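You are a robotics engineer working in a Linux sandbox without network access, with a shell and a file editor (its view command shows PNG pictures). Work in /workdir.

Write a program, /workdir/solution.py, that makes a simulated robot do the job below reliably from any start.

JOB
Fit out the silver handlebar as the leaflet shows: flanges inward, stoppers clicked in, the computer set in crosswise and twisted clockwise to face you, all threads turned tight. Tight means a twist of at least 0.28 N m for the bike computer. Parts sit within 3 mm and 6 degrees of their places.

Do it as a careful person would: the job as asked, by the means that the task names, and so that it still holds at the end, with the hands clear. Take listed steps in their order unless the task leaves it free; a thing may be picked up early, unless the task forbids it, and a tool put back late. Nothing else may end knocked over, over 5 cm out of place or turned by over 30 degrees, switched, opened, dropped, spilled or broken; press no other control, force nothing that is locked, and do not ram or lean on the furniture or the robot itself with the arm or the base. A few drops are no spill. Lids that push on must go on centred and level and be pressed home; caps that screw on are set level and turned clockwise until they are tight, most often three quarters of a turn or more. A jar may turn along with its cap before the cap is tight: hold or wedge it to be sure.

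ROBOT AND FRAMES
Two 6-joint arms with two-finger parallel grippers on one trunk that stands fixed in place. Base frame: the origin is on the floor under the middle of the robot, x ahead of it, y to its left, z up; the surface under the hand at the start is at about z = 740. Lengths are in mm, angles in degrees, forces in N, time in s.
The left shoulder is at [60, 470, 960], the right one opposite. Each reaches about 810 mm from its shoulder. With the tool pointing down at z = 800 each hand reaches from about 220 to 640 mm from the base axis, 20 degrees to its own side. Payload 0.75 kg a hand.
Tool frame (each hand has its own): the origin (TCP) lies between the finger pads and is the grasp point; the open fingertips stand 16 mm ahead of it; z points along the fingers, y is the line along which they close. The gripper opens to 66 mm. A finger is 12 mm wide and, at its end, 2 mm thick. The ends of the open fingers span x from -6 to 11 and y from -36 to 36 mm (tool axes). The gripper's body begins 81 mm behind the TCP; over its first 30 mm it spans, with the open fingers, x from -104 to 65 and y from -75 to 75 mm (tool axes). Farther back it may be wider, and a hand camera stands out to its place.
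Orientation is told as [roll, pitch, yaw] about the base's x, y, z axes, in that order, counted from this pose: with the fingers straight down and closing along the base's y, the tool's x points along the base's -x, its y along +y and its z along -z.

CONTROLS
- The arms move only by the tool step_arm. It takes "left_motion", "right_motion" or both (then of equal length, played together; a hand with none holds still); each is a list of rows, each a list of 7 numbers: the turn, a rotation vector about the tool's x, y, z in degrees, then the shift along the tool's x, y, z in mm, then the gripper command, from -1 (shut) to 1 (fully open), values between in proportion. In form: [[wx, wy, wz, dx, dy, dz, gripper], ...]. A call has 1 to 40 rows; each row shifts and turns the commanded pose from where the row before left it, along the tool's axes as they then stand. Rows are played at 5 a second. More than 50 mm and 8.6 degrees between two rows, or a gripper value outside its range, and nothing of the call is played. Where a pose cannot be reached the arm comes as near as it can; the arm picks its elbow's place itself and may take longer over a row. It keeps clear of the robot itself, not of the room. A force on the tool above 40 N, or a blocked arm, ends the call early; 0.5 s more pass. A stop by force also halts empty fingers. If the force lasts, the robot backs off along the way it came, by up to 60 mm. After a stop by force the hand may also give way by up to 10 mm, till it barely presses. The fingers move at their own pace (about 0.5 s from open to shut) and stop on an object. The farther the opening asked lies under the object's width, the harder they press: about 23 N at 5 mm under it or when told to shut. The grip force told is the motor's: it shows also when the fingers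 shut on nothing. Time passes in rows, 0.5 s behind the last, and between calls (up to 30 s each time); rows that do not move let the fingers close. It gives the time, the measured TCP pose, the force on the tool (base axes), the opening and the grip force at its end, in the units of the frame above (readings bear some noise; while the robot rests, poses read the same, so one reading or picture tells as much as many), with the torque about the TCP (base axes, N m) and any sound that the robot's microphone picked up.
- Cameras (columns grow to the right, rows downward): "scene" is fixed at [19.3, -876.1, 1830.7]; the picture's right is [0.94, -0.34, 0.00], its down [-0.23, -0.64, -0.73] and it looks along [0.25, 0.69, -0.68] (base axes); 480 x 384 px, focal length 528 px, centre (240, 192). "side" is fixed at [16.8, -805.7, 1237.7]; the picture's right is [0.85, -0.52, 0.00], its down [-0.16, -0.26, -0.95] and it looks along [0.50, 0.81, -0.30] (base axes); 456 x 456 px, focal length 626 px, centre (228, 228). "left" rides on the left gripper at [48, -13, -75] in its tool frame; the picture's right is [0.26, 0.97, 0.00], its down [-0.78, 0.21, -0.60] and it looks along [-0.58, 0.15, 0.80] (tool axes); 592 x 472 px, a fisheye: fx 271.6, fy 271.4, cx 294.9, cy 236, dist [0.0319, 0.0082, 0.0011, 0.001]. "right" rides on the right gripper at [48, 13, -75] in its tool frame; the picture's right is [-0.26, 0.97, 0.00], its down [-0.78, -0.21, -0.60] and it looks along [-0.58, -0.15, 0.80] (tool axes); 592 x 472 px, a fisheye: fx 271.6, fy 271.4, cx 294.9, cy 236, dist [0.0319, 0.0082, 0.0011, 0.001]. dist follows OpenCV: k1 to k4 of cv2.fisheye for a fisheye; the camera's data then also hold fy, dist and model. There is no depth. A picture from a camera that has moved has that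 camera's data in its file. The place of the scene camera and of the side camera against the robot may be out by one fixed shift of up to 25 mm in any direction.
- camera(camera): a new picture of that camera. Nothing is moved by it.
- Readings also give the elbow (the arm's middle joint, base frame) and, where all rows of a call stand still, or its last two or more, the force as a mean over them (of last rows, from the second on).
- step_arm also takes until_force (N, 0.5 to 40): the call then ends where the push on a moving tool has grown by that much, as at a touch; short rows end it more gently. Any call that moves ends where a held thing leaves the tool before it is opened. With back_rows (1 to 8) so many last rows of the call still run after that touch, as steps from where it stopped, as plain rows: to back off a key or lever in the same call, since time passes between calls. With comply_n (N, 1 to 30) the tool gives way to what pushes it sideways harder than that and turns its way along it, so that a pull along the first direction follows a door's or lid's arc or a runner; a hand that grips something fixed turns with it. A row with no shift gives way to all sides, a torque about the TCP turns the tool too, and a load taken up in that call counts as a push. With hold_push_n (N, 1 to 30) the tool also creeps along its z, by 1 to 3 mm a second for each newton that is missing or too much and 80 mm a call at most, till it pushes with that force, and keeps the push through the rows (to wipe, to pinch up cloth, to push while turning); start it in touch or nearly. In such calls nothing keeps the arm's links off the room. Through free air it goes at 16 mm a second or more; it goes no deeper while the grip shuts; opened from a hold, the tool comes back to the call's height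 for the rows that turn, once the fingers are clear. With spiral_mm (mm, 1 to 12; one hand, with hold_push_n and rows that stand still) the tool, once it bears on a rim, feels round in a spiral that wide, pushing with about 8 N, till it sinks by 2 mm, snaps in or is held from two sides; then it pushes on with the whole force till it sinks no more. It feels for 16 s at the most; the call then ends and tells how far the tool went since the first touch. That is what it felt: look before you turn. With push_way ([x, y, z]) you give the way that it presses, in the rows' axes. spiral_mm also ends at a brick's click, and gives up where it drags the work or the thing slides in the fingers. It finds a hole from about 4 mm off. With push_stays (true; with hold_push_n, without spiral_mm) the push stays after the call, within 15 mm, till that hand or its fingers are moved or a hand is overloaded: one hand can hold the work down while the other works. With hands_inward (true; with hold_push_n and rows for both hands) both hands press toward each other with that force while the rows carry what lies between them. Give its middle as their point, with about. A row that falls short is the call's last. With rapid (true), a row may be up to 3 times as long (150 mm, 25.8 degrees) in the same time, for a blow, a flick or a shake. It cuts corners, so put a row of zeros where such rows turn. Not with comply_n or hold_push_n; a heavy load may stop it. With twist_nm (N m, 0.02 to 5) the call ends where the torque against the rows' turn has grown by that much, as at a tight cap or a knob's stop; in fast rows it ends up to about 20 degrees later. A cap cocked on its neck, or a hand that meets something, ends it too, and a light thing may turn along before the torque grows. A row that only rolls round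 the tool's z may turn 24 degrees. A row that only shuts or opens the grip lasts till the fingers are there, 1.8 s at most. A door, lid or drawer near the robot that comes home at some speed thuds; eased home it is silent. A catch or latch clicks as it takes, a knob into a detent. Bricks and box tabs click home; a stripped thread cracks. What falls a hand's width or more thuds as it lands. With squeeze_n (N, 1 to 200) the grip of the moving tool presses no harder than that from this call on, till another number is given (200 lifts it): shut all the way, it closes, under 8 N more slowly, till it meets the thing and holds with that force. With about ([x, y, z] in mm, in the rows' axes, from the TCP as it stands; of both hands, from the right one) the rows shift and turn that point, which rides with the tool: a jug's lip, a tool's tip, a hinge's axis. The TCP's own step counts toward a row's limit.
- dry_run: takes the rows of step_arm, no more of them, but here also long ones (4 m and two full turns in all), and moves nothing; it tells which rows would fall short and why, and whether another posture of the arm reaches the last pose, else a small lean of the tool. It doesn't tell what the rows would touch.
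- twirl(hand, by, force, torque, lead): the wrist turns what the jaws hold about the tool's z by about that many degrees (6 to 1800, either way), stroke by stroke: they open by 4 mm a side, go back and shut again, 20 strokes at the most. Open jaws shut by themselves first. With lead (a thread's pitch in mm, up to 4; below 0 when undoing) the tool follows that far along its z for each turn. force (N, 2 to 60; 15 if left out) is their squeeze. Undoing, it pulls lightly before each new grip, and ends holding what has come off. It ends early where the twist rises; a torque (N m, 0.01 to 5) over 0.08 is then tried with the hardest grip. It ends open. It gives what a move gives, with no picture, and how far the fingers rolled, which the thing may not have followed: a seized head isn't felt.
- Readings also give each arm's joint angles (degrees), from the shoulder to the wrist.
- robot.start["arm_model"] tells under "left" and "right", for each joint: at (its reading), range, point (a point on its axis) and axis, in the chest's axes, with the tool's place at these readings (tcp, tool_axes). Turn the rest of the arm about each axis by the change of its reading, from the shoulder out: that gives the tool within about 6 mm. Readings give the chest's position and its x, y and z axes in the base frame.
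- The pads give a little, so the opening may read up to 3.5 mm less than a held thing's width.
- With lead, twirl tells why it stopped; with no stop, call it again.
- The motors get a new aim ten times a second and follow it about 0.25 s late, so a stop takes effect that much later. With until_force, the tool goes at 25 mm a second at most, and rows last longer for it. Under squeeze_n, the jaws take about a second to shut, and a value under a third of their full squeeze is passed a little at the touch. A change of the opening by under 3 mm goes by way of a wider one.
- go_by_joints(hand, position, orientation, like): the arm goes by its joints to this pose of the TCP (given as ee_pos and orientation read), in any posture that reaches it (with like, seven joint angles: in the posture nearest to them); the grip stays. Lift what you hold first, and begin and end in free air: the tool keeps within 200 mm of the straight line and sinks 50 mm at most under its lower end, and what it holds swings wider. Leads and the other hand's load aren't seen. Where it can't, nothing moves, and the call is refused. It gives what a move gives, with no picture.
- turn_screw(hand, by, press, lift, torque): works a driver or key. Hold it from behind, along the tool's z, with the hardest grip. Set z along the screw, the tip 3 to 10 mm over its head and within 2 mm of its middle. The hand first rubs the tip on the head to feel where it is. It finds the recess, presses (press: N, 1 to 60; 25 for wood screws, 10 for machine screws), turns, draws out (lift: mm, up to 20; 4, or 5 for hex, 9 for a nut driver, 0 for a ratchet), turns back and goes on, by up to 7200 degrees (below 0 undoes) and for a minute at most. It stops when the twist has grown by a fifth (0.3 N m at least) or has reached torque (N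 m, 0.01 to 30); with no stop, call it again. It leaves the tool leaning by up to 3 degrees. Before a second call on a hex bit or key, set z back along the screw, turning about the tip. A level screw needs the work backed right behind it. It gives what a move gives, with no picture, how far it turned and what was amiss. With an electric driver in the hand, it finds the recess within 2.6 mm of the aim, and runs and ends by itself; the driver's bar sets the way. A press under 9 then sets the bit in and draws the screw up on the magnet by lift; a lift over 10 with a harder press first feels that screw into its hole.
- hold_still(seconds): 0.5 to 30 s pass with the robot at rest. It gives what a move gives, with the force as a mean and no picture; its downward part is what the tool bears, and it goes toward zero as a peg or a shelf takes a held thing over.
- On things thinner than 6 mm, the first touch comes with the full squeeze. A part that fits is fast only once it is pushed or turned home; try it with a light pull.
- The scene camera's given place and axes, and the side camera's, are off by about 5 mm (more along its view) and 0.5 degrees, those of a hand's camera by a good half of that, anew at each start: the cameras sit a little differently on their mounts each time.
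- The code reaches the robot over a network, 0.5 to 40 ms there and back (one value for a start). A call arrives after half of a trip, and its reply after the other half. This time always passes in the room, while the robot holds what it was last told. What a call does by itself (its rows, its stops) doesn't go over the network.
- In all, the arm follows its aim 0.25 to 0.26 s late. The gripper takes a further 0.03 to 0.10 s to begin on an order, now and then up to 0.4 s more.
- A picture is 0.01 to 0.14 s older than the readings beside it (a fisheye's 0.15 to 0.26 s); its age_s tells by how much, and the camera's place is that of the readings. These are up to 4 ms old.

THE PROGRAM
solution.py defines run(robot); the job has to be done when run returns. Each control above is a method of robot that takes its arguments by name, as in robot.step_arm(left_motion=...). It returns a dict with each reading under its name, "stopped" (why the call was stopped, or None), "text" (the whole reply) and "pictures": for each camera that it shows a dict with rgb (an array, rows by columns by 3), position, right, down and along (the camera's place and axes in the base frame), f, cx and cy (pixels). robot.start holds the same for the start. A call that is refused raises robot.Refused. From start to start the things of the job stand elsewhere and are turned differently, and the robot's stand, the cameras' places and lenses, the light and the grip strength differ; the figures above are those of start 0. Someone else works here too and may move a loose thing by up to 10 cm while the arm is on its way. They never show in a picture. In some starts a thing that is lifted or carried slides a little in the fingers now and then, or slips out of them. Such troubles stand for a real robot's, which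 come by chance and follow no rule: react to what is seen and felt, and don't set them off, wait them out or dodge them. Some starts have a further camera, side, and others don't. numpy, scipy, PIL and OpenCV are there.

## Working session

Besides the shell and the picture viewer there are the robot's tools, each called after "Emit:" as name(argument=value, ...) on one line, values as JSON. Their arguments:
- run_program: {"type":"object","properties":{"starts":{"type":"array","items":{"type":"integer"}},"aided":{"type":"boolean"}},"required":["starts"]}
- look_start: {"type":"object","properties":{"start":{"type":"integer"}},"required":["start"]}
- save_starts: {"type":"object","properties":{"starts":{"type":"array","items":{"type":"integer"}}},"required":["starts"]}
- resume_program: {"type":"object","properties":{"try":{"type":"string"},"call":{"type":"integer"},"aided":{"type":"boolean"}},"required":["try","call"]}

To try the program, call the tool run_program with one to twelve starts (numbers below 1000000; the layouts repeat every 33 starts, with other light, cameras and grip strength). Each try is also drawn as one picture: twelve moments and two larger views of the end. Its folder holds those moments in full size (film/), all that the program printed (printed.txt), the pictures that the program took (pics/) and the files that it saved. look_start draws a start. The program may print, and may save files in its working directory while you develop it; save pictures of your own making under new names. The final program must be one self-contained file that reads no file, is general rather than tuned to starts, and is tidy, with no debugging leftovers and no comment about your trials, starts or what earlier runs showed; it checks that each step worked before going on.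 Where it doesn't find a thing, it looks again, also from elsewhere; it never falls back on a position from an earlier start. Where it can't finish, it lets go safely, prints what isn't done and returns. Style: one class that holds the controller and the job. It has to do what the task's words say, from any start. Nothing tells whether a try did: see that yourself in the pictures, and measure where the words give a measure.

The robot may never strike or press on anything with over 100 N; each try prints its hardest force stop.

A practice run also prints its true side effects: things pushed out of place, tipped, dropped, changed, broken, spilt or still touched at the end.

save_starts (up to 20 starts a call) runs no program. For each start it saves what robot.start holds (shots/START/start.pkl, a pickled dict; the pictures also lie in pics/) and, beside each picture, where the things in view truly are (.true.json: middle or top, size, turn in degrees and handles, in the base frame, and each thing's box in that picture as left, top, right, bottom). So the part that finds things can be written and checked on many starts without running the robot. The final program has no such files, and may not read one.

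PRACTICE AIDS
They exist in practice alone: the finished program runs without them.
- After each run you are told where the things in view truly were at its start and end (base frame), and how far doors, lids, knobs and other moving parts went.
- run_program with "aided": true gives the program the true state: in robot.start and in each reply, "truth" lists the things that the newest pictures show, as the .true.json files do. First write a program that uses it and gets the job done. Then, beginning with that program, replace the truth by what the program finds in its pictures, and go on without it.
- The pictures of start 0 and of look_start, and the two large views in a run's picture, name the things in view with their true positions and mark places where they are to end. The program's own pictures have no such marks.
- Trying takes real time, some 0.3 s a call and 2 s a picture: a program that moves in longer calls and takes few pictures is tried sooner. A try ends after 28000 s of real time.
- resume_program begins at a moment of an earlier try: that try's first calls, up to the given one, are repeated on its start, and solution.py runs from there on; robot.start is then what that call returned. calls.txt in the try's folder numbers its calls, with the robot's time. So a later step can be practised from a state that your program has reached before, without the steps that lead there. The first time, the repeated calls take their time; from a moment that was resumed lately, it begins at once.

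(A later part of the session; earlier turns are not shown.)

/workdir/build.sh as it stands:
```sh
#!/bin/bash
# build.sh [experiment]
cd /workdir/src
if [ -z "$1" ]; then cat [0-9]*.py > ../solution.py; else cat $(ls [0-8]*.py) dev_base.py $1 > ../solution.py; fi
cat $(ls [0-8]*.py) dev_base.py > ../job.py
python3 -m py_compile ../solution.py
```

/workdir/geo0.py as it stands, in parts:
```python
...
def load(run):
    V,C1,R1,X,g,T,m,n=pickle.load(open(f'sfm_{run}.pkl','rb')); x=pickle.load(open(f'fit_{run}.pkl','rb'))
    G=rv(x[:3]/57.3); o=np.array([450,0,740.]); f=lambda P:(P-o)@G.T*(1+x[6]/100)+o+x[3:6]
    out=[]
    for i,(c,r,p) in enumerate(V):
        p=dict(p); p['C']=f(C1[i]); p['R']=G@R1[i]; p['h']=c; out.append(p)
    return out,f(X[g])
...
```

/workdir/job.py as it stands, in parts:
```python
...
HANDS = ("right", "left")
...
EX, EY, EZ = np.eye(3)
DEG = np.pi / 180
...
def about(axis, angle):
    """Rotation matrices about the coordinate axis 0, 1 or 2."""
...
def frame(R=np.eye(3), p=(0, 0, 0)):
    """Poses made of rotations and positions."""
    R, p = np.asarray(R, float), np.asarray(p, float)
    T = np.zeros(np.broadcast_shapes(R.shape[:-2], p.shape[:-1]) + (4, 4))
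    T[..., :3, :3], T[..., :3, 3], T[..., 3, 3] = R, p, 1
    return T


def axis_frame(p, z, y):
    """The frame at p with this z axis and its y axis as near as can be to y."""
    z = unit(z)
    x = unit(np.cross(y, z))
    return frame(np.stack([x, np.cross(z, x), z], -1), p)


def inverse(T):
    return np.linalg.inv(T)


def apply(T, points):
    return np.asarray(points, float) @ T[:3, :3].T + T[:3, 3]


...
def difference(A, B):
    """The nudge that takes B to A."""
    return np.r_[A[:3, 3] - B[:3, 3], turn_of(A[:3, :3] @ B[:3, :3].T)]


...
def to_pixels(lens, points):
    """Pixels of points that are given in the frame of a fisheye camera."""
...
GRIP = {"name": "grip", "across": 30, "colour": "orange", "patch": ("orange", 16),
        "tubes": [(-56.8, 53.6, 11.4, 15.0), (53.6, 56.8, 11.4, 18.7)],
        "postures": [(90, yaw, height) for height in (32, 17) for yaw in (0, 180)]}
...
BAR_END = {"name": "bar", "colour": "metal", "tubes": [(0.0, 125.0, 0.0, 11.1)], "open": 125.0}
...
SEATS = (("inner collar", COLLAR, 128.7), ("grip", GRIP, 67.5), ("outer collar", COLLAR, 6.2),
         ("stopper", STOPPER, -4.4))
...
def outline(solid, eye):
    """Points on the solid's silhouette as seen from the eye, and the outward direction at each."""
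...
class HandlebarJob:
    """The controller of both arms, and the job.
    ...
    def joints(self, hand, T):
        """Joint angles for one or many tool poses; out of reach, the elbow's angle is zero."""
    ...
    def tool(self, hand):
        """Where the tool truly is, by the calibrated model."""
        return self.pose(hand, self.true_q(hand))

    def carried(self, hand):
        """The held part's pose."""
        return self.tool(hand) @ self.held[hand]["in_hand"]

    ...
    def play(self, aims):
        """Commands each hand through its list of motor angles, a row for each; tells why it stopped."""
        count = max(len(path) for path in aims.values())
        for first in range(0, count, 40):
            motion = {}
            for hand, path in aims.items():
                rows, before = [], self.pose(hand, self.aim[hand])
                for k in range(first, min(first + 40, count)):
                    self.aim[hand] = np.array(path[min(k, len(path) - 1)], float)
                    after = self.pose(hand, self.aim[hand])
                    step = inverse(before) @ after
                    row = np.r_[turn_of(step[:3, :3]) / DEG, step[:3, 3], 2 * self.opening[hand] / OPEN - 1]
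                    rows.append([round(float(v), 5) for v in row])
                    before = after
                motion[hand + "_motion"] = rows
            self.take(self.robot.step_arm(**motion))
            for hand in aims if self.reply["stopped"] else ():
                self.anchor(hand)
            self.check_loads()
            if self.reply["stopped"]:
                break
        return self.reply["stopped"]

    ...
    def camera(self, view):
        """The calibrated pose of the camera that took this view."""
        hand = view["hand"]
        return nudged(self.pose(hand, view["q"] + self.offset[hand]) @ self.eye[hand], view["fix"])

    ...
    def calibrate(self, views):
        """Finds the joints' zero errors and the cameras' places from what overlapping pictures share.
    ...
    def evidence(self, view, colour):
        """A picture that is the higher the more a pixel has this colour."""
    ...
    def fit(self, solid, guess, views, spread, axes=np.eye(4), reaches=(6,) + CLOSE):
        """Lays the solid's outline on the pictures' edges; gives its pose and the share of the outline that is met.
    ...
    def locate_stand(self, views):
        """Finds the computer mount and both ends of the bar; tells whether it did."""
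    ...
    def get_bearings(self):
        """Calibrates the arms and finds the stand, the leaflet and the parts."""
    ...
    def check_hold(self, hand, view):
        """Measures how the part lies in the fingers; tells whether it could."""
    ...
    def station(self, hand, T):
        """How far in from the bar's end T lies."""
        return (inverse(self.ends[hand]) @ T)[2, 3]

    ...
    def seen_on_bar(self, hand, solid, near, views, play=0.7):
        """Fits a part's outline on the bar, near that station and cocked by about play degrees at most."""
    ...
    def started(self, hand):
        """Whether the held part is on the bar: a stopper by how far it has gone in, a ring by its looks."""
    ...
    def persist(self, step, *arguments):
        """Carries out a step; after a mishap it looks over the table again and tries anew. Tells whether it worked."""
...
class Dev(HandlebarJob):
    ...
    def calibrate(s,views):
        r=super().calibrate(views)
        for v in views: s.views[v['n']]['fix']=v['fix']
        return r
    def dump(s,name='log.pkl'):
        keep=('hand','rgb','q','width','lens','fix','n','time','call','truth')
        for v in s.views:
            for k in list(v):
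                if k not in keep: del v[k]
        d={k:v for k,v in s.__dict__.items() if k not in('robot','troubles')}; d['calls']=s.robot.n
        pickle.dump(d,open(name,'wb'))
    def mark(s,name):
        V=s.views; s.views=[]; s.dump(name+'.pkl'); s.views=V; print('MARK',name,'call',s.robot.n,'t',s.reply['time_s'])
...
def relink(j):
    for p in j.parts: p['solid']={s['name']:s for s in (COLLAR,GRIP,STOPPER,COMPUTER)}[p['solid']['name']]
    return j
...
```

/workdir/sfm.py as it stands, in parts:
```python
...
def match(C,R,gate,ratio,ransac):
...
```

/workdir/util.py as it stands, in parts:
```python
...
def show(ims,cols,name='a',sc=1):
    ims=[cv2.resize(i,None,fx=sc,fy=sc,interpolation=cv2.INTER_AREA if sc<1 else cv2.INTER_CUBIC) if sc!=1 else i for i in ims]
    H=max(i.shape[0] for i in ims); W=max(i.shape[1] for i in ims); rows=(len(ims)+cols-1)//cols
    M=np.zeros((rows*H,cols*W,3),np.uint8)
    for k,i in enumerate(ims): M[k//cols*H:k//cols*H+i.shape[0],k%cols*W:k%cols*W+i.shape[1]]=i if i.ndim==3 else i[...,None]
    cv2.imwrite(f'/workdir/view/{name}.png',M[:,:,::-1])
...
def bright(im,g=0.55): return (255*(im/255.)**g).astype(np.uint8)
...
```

View /workdir/view/a.png

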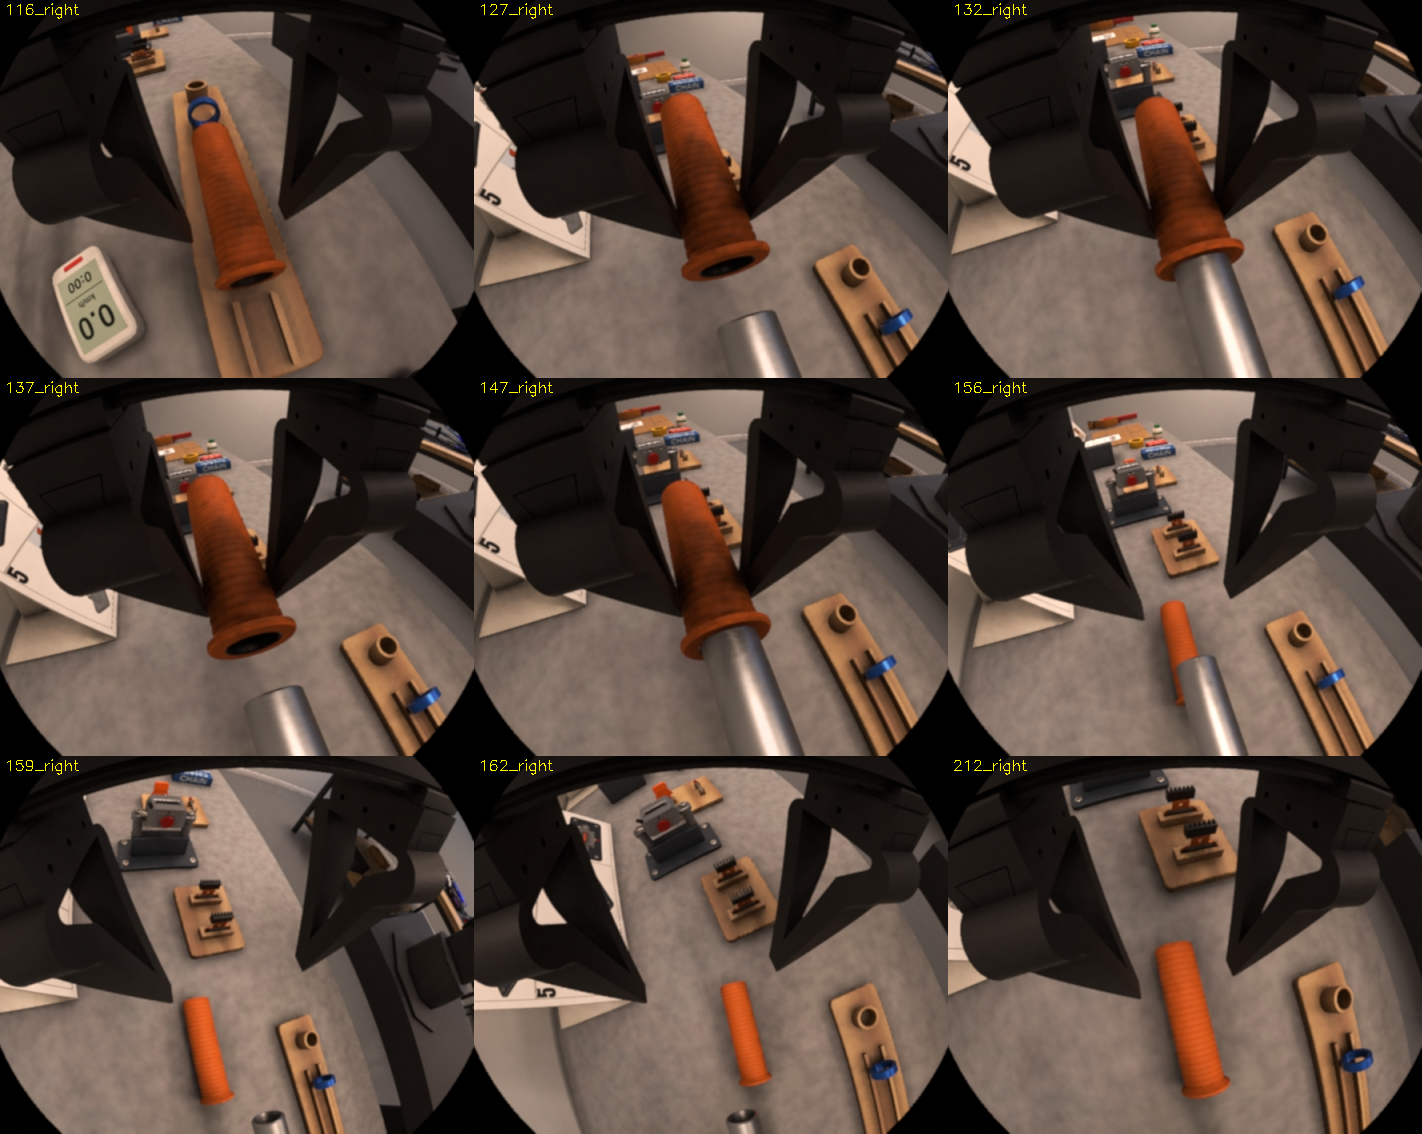

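```bash
cd /workdir && cat > src/e23.py <<'E'
import builtins, traceback, sys
def print(*a,**k):
    with open('dbg.txt','a') as f: builtins.print(*a,file=f,**k)
    if a and str(a[0]).startswith(('Trouble','Giving','Not done','!')): builtins.print(*a[:3],**k)
def run(robot):
    j=Dev(robot)
    try:
        j.get_bearings()
        for name,solid,seat in SEATS[:2]: print('!',name,j.persist(j.fit_part,'right',solid,seat)); j.mark(name.replace(' ',''))
    except Exception as e: print('! CRASH',repr(e)[:150],traceback.extract_tb(e.__traceback__)[-1].name)
    finally: j.dump()
E
./build.sh e23.py; ls runs/*/dbg.txt | wc -l; grep -v "goal room" runs/068_start660013/dbg.txt | head -75 | cut -c1-130
```

```text
101
  refit collar 0.93 0.94
  refit collar 0.92 0.95
  at #58 [ 0.44  0.11 -0.27  0.08  0.06 -0.15] F [1.5, 2.2, -2.2] w 45.8
  hold collar 0.83 [ 0.65  0.23 -1.21] 0
  pre #68 [ 0.67  0.18  0.08 -0.01 -0.18  0.08] F [1.4, 0.4, -1.8] w 29.3
   tip [-0.01  0.64 10.81] [ 0.08 -1.36] 0.92 False
  stroke -87.9 #72 [-0.68 -0.69  0.22  0.43 -0.08 -0.52] F [-3.1, -1.2, 0.9] w 29.3
  stroke -58.6 #73 [-0.16 -3.94  0.12  0.23  0.01 -0.96] F [-2.1, -2.5, 0.2] w 29.3
  stroke -32.6 #74 [-0.37 -3.37 -0.1   0.19 -0.13 -0.74] F [-0.5, -1.5, 0.1] w 29.3
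  stroke -6.0 #75 [-0.29 -1.68  0.07  0.39 -0.14 -0.78] F [-2.9, -2.3, -0.2] w 29.3
  stroke 0.0 #76 [-0.22 -3.06  0.19  0.05  0.14 -0.44] F [-3.2, -3.1, -2.2] w 29.3
  stroke 0.0 #77 [ 0.19 -1.25  0.1   0.02  0.05 -0.21] F [-3.2, -3.4, 0.1] w 29.3
  gap 4.6 0.6323257 False
  stroke 0.0 #88 [-0.51 -2.47 -0.11  0.04  0.19 -0.21] F [-3.8, -1.6, 0.1] w 28.8
  stroke 0.0 #89 [ 0.22 -1.9  -0.2  -0.06  0.2  -0.21] F [-2.4, -0.2, 0.7] w 28.8
  press -1.4 #90 [ 0.08  0.51  0.31 -0.08  0.   -0.05] F [-2.1, -7.9, -3.4] w 28.8
  gap 1.1 0.86267656 False
Fitted the right inner collar.
MARK step1 call 95 t 112.5
  refit grip 0.95 0.95
  refit grip 0.91 0.94
  at #102 [-0.03  0.62  0.07  0.07  0.07 -0.02] F [0.4, 0.5, 1.0] w 45.7
  hold grip 0.89 [-0.32 -0.22  1.63] 1
  pre #109 [-0.44 -0.53 -0.03  0.08  0.15 -0.25] F [-0.4, -1.0, -2.6] w 29.9
   tip [ 0.3   1.11 12.75] [0.54 1.45] 0.85 False
  stroke -95.6 #113 [ 0.21  0.28 -0.3   0.2  -0.16  0.15] F [-4.3, -1.1, -0.1] w 29.9
  stroke -79.2 #114 [-0.41 -1.8  -0.05 -0.02 -0.16 -0.05] F [-4.1, -0.7, -0.1] w 29.9
  stroke -65.1 #115 [ 0.09 -0.47  0.09 -0.13 -0.11  0.1 ] F [-4.3, -0.8, 0.8] w 29.9
  stroke -35.5 #116 [-0.13 -2.13 -0.03 -0.12  0.06 -0.11] F [-4.1, -2.0, 0.3] w 29.9
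  stroke -7.7 #117 [-0.33 -3.32  0.06 -0.12  0.06 -0.11] F [-5.6, -3.8, 1.9] w 29.9
  stroke 0.0 #118 [-0.22 -2.5  -0.02 -0.01 -0.01 -0.  ] F [-4.6, -2.2, -0.8] w 29.9
  stroke 0.0 #119 [-0.26 -1.61  0.1   0.01  0.1  -0.  ] F [-4.4, -2.3, -1.4] w 29.9
  press -1.1 #120 [ 0.2   0.5   0.29  0.1  -0.01 -0.  ] F [-0.4, -7.3, -4.3] w 29.9
  gap 0.2 0.89634144 False
Fitted the right grip.
MARK step2 call 125 t 149.6
  refit collar 0.90 0.92
  refit collar 0.91 0.95
  at #132 [-0.1   0.63 -0.05  0.29 -0.04  0.38] F [0.7, 0.9, 1.6] w 45.9
  hold collar 1.00 [0.17 0.02 0.07] 1
  pre #144 [-0.39  0.34  0.1   0.06  0.13 -0.02] F [-2.7, 0.3, 0.0] w 28.7
   tip [-0.03 -0.01  8.44] [ 0.09 -0.17] 1.00 False
  gap 1.7 0.8981443 False
  press -1.7 #156 [-0.19  0.18  0.17  0.13  0.08 -0.05] F [0.8, -8.2, -1.0] w 28.5
  gap 1.6 0.89285713 False
Fitted the right outer collar.
MARK step3 call 161 t 197.7
  refit stopper 0.97 0.96
  refit stopper 0.90 0.84
  at #168 [-0.5  -0.44 -0.21  0.1  -0.35  0.27] F [-1.8, -1.8, 2.5] w 46.4
  hold stopper 1.00 [-0.04  0.16  2.9 ] 2
  pre #177 [ 0.25  0.46  0.26  0.35  0.02 -0.16] F [-1.4, 0.2, 1.5] w 27.8
   tip [ 0.29  1.21 11.02] [0.48 0.54] 1.00 False
  stroke 0.0 #179 [ 0.08 -1.32 -0.4   0.05  0.2  -0.4 ] F [3.2, -2.9, -1.8] w 27.8
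  gap 5.3 0.8181818 False
  near False #187 [ 0.85 -2.54  0.29 -0.07 -0.21 -0.23] F [3.2, -2.9, -1.5] w 0.0
  thumb 9 True #188 [ 0.24  0.27  0.59  0.35 -0.12 -0.39] F [0.6, -11.5, 2.1] w 0.0
  gap 0.3 0.7878788 True
Fitted the right stopper.
MARK step4 call 192 t 245.1
  refit collar 1.00 1.00
  refit collar 0.97 0.95
  at #210 [-0.18  0.7   0.22  0.18  0.11 -0.18] F [-2.2, 3.5, 1.0] w 45.9
  hold collar 0.98 [ 0.5   0.1  -1.56] 0
  pre #223 [ 0.26  1.04  0.4   0.29 -0.02  0.01] F [0.1, 1.7, -0.3] w 29.2
   tip [-0.09  0.67 10.41] [-0.36  0.7 ] 1.00 False
  stroke -88.3 #227 [ 0.35  0.7  -0.53  0.11 -0.25 -0.18] F [-5.5, 4.4, 2.2] w 29.2
  stroke -58.9 #228 [ 0.    0.13 -0.01 -0.1   0.17 -0.21] F [-5.0, 4.7, 2.9] w 29.2
  stroke -29.1 #229 [-0.15  0.05  0.21 -0.12  0.12  0.15] F [-4.2, 3.8, 1.9] w 29.2
  stroke 0.0 #230 [ 0.1  -0.55  0.13  0.1   0.28 -0.04] F [-4.7, 5.2, 0.4] w 29.2
  gap 4.4 0.9239434 False
  stroke 0.0 #241 [-0.03  1.25  0.11  0.24 -0.08 -0.03] F [-3.9, 4.4, 0.7] w 28.5
  press 0.1 #242 [-0.05 -1.37  0.52 -0.18  0.1  -0.16] F [-0.8, 7.7, -7.2] w 28.5
  gap 1.0 0.89013046 False
Fitted the left inner collar.
```

Emit:
run_program(starts=[330013], aided=true)

```text
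start 330013: the program ran to its end; ended at 155 s after 127 calls; force stops 0; side effects: none; picture: runs/071_start330013/film.png
truly, at the start (base frame, mm): lock collar middle [271.0, 202.0, 772.0], turned -174.0 degrees; lock collar middle [295.0, 15.0, 772.0], turned 7.0 degrees; flanged grip middle [283.0, 108.0, 772.0], turned 3.0 degrees; lock collar middle [345.0, -232.0, 772.0], turned 175.0 degrees; lock collar middle [334.0, -419.0, 772.0], turned -4.0 degrees; flanged grip middle [340.0, -326.0, 772.0], turned -8.0 degrees; bar end stopper middle [428.0, 297.0, 753.0], turned 151.0 degrees; bar end stopper middle [275.0, -159.0, 753.0], turned -27.0 degrees; bike computer middle [446.0, -284.0, 750.0], turned 22.0 degrees; left grip rest middle [288.0, 71.0, 756.0], turned -83.0 degrees; right grip rest middle [337.0, -363.0, 756.0], turned -94.0 degrees; handlebar leaflet middle [667.0, -101.0, 873.0], turned -93.0 degrees
truly, at the end (base frame, mm): lock collar middle [271.0, 202.0, 772.0], turned -174.0 degrees; lock collar middle [295.0, 15.0, 772.0], turned 7.0 degrees; flanged grip middle [283.0, 108.0, 772.0], turned 3.0 degrees; lock collar middle [477.0, -346.0, 865.0], turned -6.0 degrees; lock collar middle [334.0, -419.0, 772.0], turned 176.0 degrees; flanged grip middle [471.0, -407.0, 865.0], turned -6.0 degrees; bar end stopper middle [428.0, 297.0, 753.0], turned 151.0 degrees; bar end stopper middle [275.0, -159.0, 753.0], turned -27.0 degrees; bike computer middle [446.0, -284.0, 750.0], turned 22.0 degrees; right grip rest middle [337.0, -363.0, 756.0], turned -93.0 degrees; cassette lockring middle [298.0, 572.0, 765.0], turned -90.0 degrees; sprocket spacer middle [450.0, 556.0, 767.0], turned -90.0 degrees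; eleven tooth sprocket middle [298.0, 657.0, 766.0], turned -90.0 degrees; finned pad middle [400.0, -661.0, 771.0], turned -90.0 degrees; handlebar leaflet middle [667.0, -101.0, 873.0], turned -93.0 degrees; pad board middle [400.0, -685.0, 752.0], turned -90.0 degrees
! inner collar True
! grip True
```

```bash
cd /workdir && grep -v "goal room" runs/071_start330013/dbg.txt | sed -n '19,36p' | cut -c1-130; cat > t55.py <<'E'
from t48 import *
from PIL import Image
def pic(run,name):
    d=json.load(open(f'runs/{run}/pics/{name}.json')); d['rgb']=np.array(Image.open(f'runs/{run}/pics/{name}.png').convert('RGB')); return d
def mk(j,given,run,name,width):
    h=name[4:]; p=pic(run,name); C=axis_frame(p['position'],p['along'],p['down'])
    return {'hand':h,'rgb':p['rgb'],'q':j.joints(h,C@inverse(given[h])),'width':width,'lens':j.lens[h],'fix':np.zeros(6),'n':int(name[:3])}
if __name__=='__main__':
    run='070_start330013'; j=load('071_start330013'); given=dict(j.eye); k=load('071_start330013',False)
    names=sorted(os.path.basename(f)[:-4] for f in glob.glob(f'runs/{run}/pics/*.png'))[4:24]
    V=[mk(j,given,run,n,66.) for n in names]; r=HandlebarJob.calibrate(j,V); print(r[0],j.locate_stand(V)); h='right'
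    print('offset',j.offset[h]/DEG,k.offset[h]/DEG,'eye',difference(j.eye[h],k.eye[h]))
    W=[mk(j,given,run,'%03d_right'%n,66.) for n in (50,54,57)]
    T,sh=j.fit(BAR_END,j.ends[h],W,(4,4,4,.5,.7,.1),j.ends[h]); print('end',j.ends[h][:3,3],T[:3,3],sh,'replay',k.ends[h][:3,3],T[:3,2],k.ends[h][:3,2]); j.ends[h]=axis_frame(T[:3,3],T[:3,2],EZ)
    del j.robot, j.troubles; j.views=[]; pickle.dump((j,given),open('/tmp/j13.pkl','wb'))
E
time python3 t55.py
```

```text
  refit grip 0.92 0.93
  at #103 [-0.63  0.23 -0.65  0.12  0.33 -0.16] F [1.1, 1.4, -2.8] w 45.8
  hold grip 0.78 [-0.22  0.06  0.73] 1
  pre #112 [-0.33 -0.19  0.35 -0.07  0.24 -0.02] F [2.0, 1.0, -0.4] w 30.1
   tip [-0.07  0.98 10.18] [ 0.88 -0.14] 0.81 False
  stroke -98.1 #116 [-0.08 -1.19 -0.16  0.05  0.16  0.18] F [-5.5, 0.0, -0.6] w 30.1
  stroke -83.3 #117 [-0.06 -2.98  0.07  0.05  0.24 -0.01] F [-6.0, -1.5, 0.0] w 30.1
  stroke -70.3 #118 [-0.13 -1.47  0.18 -0.02 -0.02  0.2 ] F [-5.6, -0.4, -0.2] w 30.1
  stroke -55.8 #119 [-0.42 -0.88 -0.02 -0.01  0.07 -0.1 ] F [-3.4, -1.4, -2.4] w 30.1
  stroke -26.7 #120 [ 0.37 -0.55  0.05 -0.13 -0.04 -0.01] F [-6.0, -1.1, 0.2] w 30.1
  stroke 0.0 #121 [-0.05 -1.24  0.04 -0.01  0.06 -0.01] F [-6.0, -1.9, -1.1] w 30.1
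  press -1.0 #122 [-0.19  0.29  0.4  -0.08  0.21  0.  ] F [-0.9, -7.5, -7.9] w 30.1
  gap 0.6 0.8902439 False
! grip True
MARK grip call 127 t 154.9
1323 True
offset [ 0.23  0.26  0.12 -0.72  0.11 -0.48] [ 0.12  0.22  0.18 -0.74  0.08 -0.44] eye [ 0.94 -0.07 -0.08  0.    0.    0.  ]
end [ 461.83 -473.36  863.04] [ 462.22 -474.29  862.1 ] 0.87671816 replay [ 461.98 -474.98  862.35] [0.1  0.99 0.  ] [0.11 0.99 0.  ]
real	0m5.127s
user	0m5.029s
sys	0m0.508s
```

```bash
cd /workdir && cat > t56.py <<'E'
from t55 import *
j,given=pickle.load(open('/tmp/j13.pkl','rb')); run='070_start330013'; h='right'; k=relink(load('071_start330013',False))
g=[p for p in k.parts if p['solid'] is GRIP and 'seat' in p][0]; part={'solid':GRIP,'in_hand':g['in_hand']}; j.held[h]=part; ims=[]; E=j.ends[h]
def tip(T): return apply(inverse(E)@T,56.8*EZ).round(1),((inverse(E)@T)[:2,2]/DEG).round(1)
for n in (127,132,137,147,224,228):
    v=mk(j,given,run,'%03d_right'%n,30.); j.q[h]=v['q']
    if n in (127,137,224): j.check_hold(h,v); T=j.carried(h); print(n,'in_hand',part['in_hand'][:3,3],part['in_hand'][:3,2],tip(T))
    else:
        j.look=lambda hand: v; print(n,'kin',tip(j.carried(h))); print(j.started(h)); T=j.notes[-1][2]
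    B,sh=j.fit(dict(BAR_END,tubes=[(12.,125.,0,11.1)]) if n in (132,147,228) else BAR_END,E,[v],(3,3,3,.3,.3,.1),E); print('    bar',(inverse(E)@B)[:3,3],sh)
    L=inverse(j.camera(v)); c=to_pixels(v['lens'],apply(L@T,[[0,0,56.]]))[0].astype(int); lo=c-(100,110); im=cv2.resize(bright(v['rgb'],.7)[max(lo[1],0):lo[1]+220,lo[0]:lo[0]+200],None,fx=2.3,fy=2.3,interpolation=cv2.INTER_CUBIC); lo[1]=max(lo[1],0)
    for S,P,col in ((GRIP,T,(0,255,0)),(BAR_END,E,(0,255,255))):
        pts,_=outline(S,inverse(L@P)[:3,3])
        for p in (to_pixels(v['lens'],apply(L@P,pts))-lo+.5)*2.3: cv2.circle(im,(int(p[0]),int(p[1])),1,col,-1)
    im=im[::-1,::-1].copy(); cv2.putText(im,str(n),(3,14),0,.5,(255,255,0)); ims.append(im)
show(ims,3)
E
python3 t56.py; sed -n '100,140p' runs/070_start330013/calls.txt | tr '\n' ';'| sed 's/step_arm//g'
```

```text
  hold grip 0.84 [ 0.98 -0.31 -0.72] 2
127 in_hand [-27.74  -0.11   6.95] [ 1.    0.01 -0.01] (array([ -0.2,   2.7, -23.6]), array([-0.3, -9.7]))
    bar [-0.06  0.11 -0.35] 0.74868286
132 kin (array([ 0.5, -2.1, -0.4]), array([-0.4, -1.1]))
   tip [-0.45  2.   -0.18] [-0.74  2.6 ] 0.65 False
False
    bar [ 0.06  0.49 -0.66] 0.41426763
  hold grip 0.75 [-0.02 -0.03  1.2 ] 2
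137 in_hand [-27.76  -0.14   8.15] [ 1.    0.01 -0.05] (array([ -0.6,   2.9, -22.8]), array([-0.1, -8.3]))
    bar [-0.06  0.12 -0.09] 0.78077817
147 kin (array([-0.3, -2.6, -0.2]), array([-0.5, -1.6]))
   tip [-0.23  0.61 -0.05] [-0.09  2.17] 0.66 False
False
    bar [-0.04  0.64 -1.39] 0.43065193
224 in_hand [-27.76  -0.14   8.15] [ 1.    0.01 -0.05] (array([  0.7,  21.9, -53.7]), array([-0.4, 12.7]))
    bar [0.16 0.12 0.45] 0.934917
228 kin (array([ -0.8,  12.6, -25. ]), array([ 0.4, 22.6]))
   tip [ -0.44   0.91 -18.03] [ 0.86 -0.09] 0.36 False
False
    bar [ 0.23 -0.57 -2.28] 0.26465735
100 120.4 s camera;101 122.0 s ;102 122.8 s ;103 123.5 s ;104 124.8 s ;105 125.8 s ;106 127.5 s ;107 131.1 s ;108 131.9 s ;109 131.9 s camera;110 134.0 s ;111 138.6 s ;112 139.3 s ;113 139.3 s camera;114 140.2 s ;115 141.5 s ;116 143.1 s ;117 143.8 s ;118 143.8 s camera;119 145.9 s ;120 146.7 s ;121 147.4 s ;122 148.2 s ;123 148.9 s ;124 153.4 s ;125 154.2 s ;126 154.2 s camera;127 155.6 s ;128 157.8 s ;129 159.3 s ;130 160.1 s ;131 161.4 s ;132 162.7 s ;133 163.5 s ;134 163.5 s camera;135 165.6 s ;136 166.3 s ;137 166.3 s camera;138 169.1 s ;139 169.8 s ;140 169.8 s camera;
```

View /workdir/view/a.png

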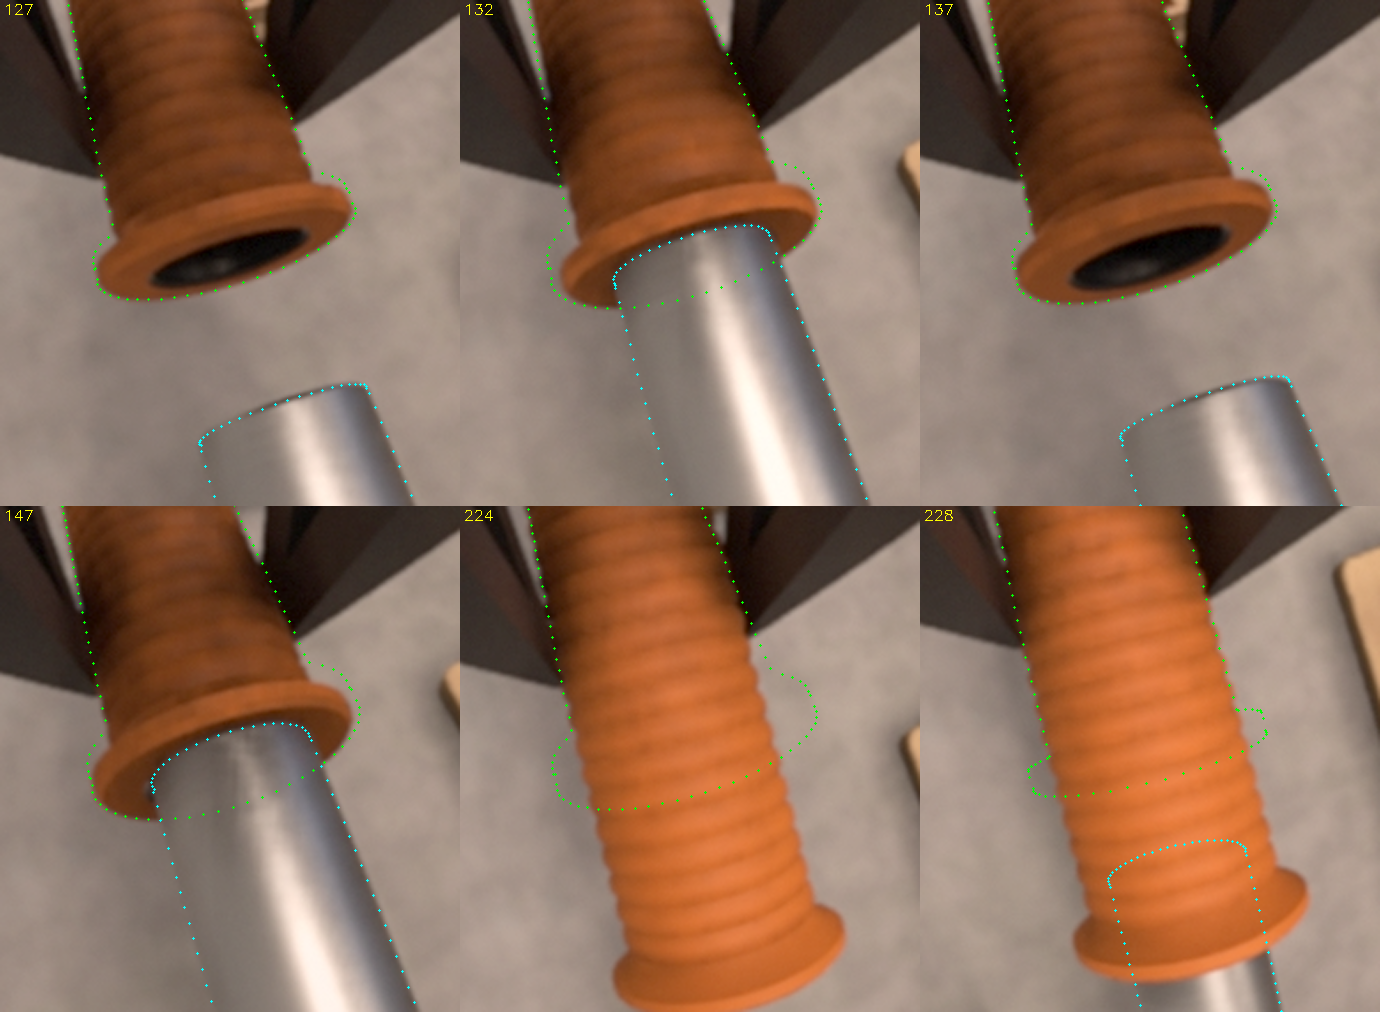

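```bash
cd /workdir && cat > t57.py <<'E'
import re,glob,collections,numpy as np
S=collections.defaultdict(list); np.set_printoptions(precision=1,suppress=True,linewidth=200)
for f in sorted(glob.glob('runs/*/dbg.txt')):
    L=open(f).read().split('\n'); cur=None
    for k,l in enumerate(L):
        m=re.match(r'  refit (\w+)',l)
        if m: name=m[1]; cur=None
        m=re.match(r'   tip \[(.*?)\] \[(.*?)\] ([\d.]+)',l)
        if m:
            if cur is None: cur={'run':f[5:-8],'tips':[],'strokes':[],'gap':None}; S[name].append(cur)
            cur['tips'].append(np.array((m[1]+' '+m[2]+' '+m[3]).split(),float))
        if cur and cur['gap'] is None:
            m=re.match(r'  (stroke|unjam|press) ?(-?[\d.]*) #',l)
            if m: cur['strokes'].append(m[1][0]+m[2])
            m=re.match(r'  gap (-?[\d.]+)',l)
            if m: cur['gap']=float(m[1])
            if l.startswith('Trouble'): cur['gap']=l
for n,v in S.items():
    v=[c for c in v if int(c['run'][:3])>=44]
    T=np.array([c['tips'][-1] for c in v]); print(n,len(v),'mean',T.mean(0),'sd',T.std(0),'lowest tips',np.sort(T[:,2])[:10],'unjams',sum('u' in c['strokes'] for c in v))
    print('   gaps',sorted([c['gap'] for c in v if isinstance(c['gap'],float) and c['gap']<100])[-8:])
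    for c in v:
        if len(c['tips'])>1 or isinstance(c['gap'],str) or c['tips'][-1][2]<5.5: print('  ',c['run'],*[t[[0,1,2,5]] for t in c['tips']],c['strokes'][:4],c['gap'])
E
python3 t57.py
```

```text
Traceback (most recent call last):
  File "/workdir/t57.py", line 10, in <module>
    if cur is None: cur={'run':f[5:-8],'tips':[],'strokes':[],'gap':None}; S[name].append(cur)
                                                                             ^^^^
NameError: name 'name' is not defined
```

```bash
cd /workdir && sed -i "s/cur=None$/cur=None/; s/    L=open(f).read().split('\\\\n'); cur=None/    L=open(f).read().split('\\\\n'); cur=None; name='collar'/" t57.py && python3 t57.py
```

```text
collar 224 mean [-0.1  0.4  9.5 -0.   0.2  1. ] sd [0.3 0.4 2.1 0.7 1.  0. ] lowest tips [4.6 4.9 5.2 6.1 6.1 6.2 6.2 6.4 6.4 6.6] unjams 2
   gaps [6.6, 7.1, 7.3, 7.5, 7.9, 8.0, 9.3, 12.6]
   044_start93 [-0.4 -0.   4.6  1. ] [] 5.7
   044_start93 [0.2 0.5 5.2 1. ] [] 5.3
   049_start10 [ 0.5  0.2 -2.5  0.8] [-0.2  0.9  4.9  1. ] ['s-93.8', 'u', 's-82.6', 's-62.8'] 12.6
grip 114 mean [ 0.   1.6 10.4  0.1  1.5  0.9] sd [0.4 0.9 1.6 0.5 1.2 0.1] lowest tips [4.5 6.2 6.9 7.1 7.3 7.4 8.  8.  8.2 8.3] unjams 54
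   gaps [1.3, 1.9, 2.0, 2.2, 2.2, 3.3, 4.1, 4.3]
   048_start20 [-0.1  3.9  4.5  0.8] ['s-103.8', 's-87.0', 'u', 's-70.1'] -0.5
   052_start1032 [ 0.6  0.6 -0.4  0.7] [-1.   3.5  0.4  0.7] [ 0.3  1.5 11.   0.9] ['s-97.3', 's-86.8', 's-77.3', 'u'] 4.3
   053_start2553 [ 1.5  2.  -0.7  0.9] [0.1 1.4 1.4 0.9] [-0.7  1.5  9.5  0.9] ['s-98.8', 's-84.9', 's-71.8', 's-57.2'] -0.1
stopper 99 mean [-0.   0.6  9.3  0.1  0.3  1. ] sd [0.4 0.5 1.7 0.4 0.2 0. ] lowest tips [6.3 6.6 6.9 7.1 7.2 7.2 7.2 7.2 7.3 7.3] unjams 0
   gaps [6.7, 6.9, 6.9, 7.0, 7.3, 7.4, 8.4, 9.2]
   045_start50 [-0.1 -1.5  0.1  1. ] [-0.1  0.8  8.3  1. ] ['s0.0'] 5.1
   045_start59 [-2.6  0.5 -0.1  1. ] [0.5 0.  7.7 1. ] ['s0.0'] 6.4
   046_start50 [ 3.2  0.  -0.8  1. ] [-0.6  0.4  9.   1. ] ['s0.0'] 7.0
   050_start115 [ 2.4  0.3 -0.   1. ] [-0.8  0.6  9.8  1. ] ['s0.0'] 6.9
```

```bash
cd /workdir && ls runs/068_start660013 | tr '\n' ' '; ls runs/*/step9.pkl | wc -l; for d in runs/05[0-9]*; do echo -n "$(ls $d/pics 2>/dev/null| wc -l) "; done; cat > t58.py <<'E'
from t55 import *
cases=[]
for run in sorted(os.path.basename(r) for r in glob.glob('runs/068*')):
    given=dict(load(run,True,'step9').eye); j=relink(load(run,False,'step9'))
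    for h in HANDS:
        names=sorted(os.path.basename(f)[:-4] for f in glob.glob(f'runs/{run}/pics/*{h}.png'))
        # pictures with the fingers 30 wide near the bar's end
        for n in names:
            p=json.load(open(f'runs/{run}/pics/{n}.json')); C=axis_frame(p['position'],p['along'],p['down']); q=j.joints(h,C@inverse(given[h]))
            k=np.argmin([np.abs(H[2][h]-q).max() for H in j.hist]); w=j.hist[k][0][h+'_width']
            if not 27<w<32: continue
            v=mk(j,given,run,n,w); m=(j.evidence(v,'orange')[150:330,200:400]>.45).mean()
            if m>.15: cases.append((run,j,{k:v[k] for k in ('hand','rgb','q','width','lens','fix','n')}))
j,given=pickle.load(open('/tmp/j13.pkl','rb'))
cases+=[('070_start330013',j,mk(j,given,'070_start330013','%03d_right'%n,30.)) for n in (127,132,137,147)]
for _,j,_ in cases:
    for a in ('robot','troubles','hist','start'): j.__dict__.pop(a,None)
pickle.dump(cases,open('/tmp/gripcases.pkl','wb')); print([(r[-2:],v['n']) for r,_,v in cases])
E
python3 t58.py
```

```text
calls.txt dbg.txt film film.png pics printed.txt solution.py step1.pkl step2.pkl step3.pkl step4.pkl step5.pkl step6.pkl step7.pkl step8.pkl step9.pkl 66
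0 0 0 0 0 0 0 0 0 0 0 0 0 0 0 0 0 0 0 0 0 0 0 0 0 0 0 0 0 0 0 0 0 0 0 [('11', 306), ('11', 313), ('12', 127), ('24', 311), ('13', 127), ('13', 132), ('13', 137), ('13', 147)]
```

```bash
cd /workdir && sed -i 's/\[150:330,200:400\]>.45/[150:330,200:400]>.25/; s/if m>.15:/if m>.2:/' t58.py && python3 t58.py && cat > t59.py <<'E'
from t55 import *
import job
cases=pickle.load(open('/tmp/gripcases.pkl','rb'))
job.print=lambda *a,**k:None
for r,fl in ((15.0,18.7),(15.2,18.7),(15.3,18.7),(15.3,18.5),(15.4,18.7)):
    G=dict(GRIP,tubes=[(-56.8,53.6,11.4,r),(53.6,56.8,11.4,fl)]); out=[]
    for (run,j,a),(_,_,b) in zip(cases[::2],cases[1::2]):
        h=a['hand']; E=j.ends[h]; j.q[h]=a['q']
        P=E@frame(about(0,10*DEG),(0,2.8,-22))@frame(p=-56.8*EZ); part={'solid':G,'in_hand':inverse(j.tool(h))@P}; part['in_hand'][1,3]=0; j.held[h]=part
        j.check_hold(h,a); j.check_hold(h,a); s0=j.notes[-1][3]; j.q[h]=b['q']; K=j.carried(h); T,s=j.seen_on_bar(h,G,j.station(h,K),[b],4)
        out.append(np.r_[s0,apply(inverse(E)@K,56.8*EZ),apply(inverse(E)@T,56.8*EZ),s])
    out=np.array(out); print(r,fl,'mean',out[:-2].mean(0),'sd',out[:-2].std(0),'\n',out[-2:])
E
python3 t59.py
```

```text
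[('10', 125), ('10', 134), ('10', 307), ('10', 313), ('11', 123), ('11', 135), ('11', 306), ('11', 313), ('12', 121), ('12', 127), ('12', 289), ('12', 295), ('13', 126), ('13', 131), ('13', 297), ('13', 303), ('24', 128), ('24', 137), ('24', 301), ('24', 311), ('31', 125), ('31', 133), ('31', 303), ('31', 311), ('13', 127), ('13', 132), ('13', 137), ('13', 147)]
15.0 18.7 mean [ 0.86 -0.29  1.22  9.7  -0.37  1.96  9.57  0.88] sd [0.04 0.58 0.68 1.92 0.56 0.8  1.93 0.05] 
 [[ 0.77  0.44 -2.26 -0.43 -0.46  2.02 -0.18  0.65]
 [ 0.75 -0.34 -2.67 -0.21 -0.23  0.61 -0.05  0.66]]
15.2 18.7 mean [ 0.94 -0.26  0.24  9.62 -0.4   1.5   9.58  0.92] sd [0.03 0.63 0.65 1.95 0.57 0.96 1.9  0.04] 
 [[ 0.92  0.72 -4.02 -0.59  0.46 -0.75 -0.46  0.71]
 [ 0.89 -0.28 -3.67 -0.4  -0.29 -0.89 -0.34  0.7 ]]
15.3 18.7 mean [ 0.95 -0.23 -0.21  9.58 -0.39  0.99  9.54  0.94] sd [0.02 0.64 0.68 1.95 0.58 0.8  1.94 0.04] 
 [[ 0.93  0.79 -4.62 -0.66  0.43 -1.19 -0.58  0.72]
 [ 0.87 -0.19 -4.11 -0.46 -0.35 -1.6  -0.53  0.73]]
15.3 18.5 mean [ 0.95 -0.25  0.08  9.62 -0.42  1.19  9.59  0.95] sd [0.02 0.62 0.74 1.96 0.56 0.75 1.95 0.03] 
 [[ 0.92  0.73 -4.33 -0.58  0.28 -0.9  -0.48  0.74]
 [ 0.9  -0.29 -3.57 -0.32 -0.52 -0.99 -0.35  0.72]]
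15.4 18.7 mean [ 0.95 -0.21 -0.57  9.53 -0.36  0.55  9.48  0.96] sd [0.02 0.66 0.77 1.95 0.58 0.65 1.95 0.03] 
 [[ 0.93  0.83 -5.02 -0.74  0.14 -1.07 -0.61  0.72]
 [ 0.89 -0.1  -4.71 -0.56 -0.48 -1.62 -0.58  0.74]]
```

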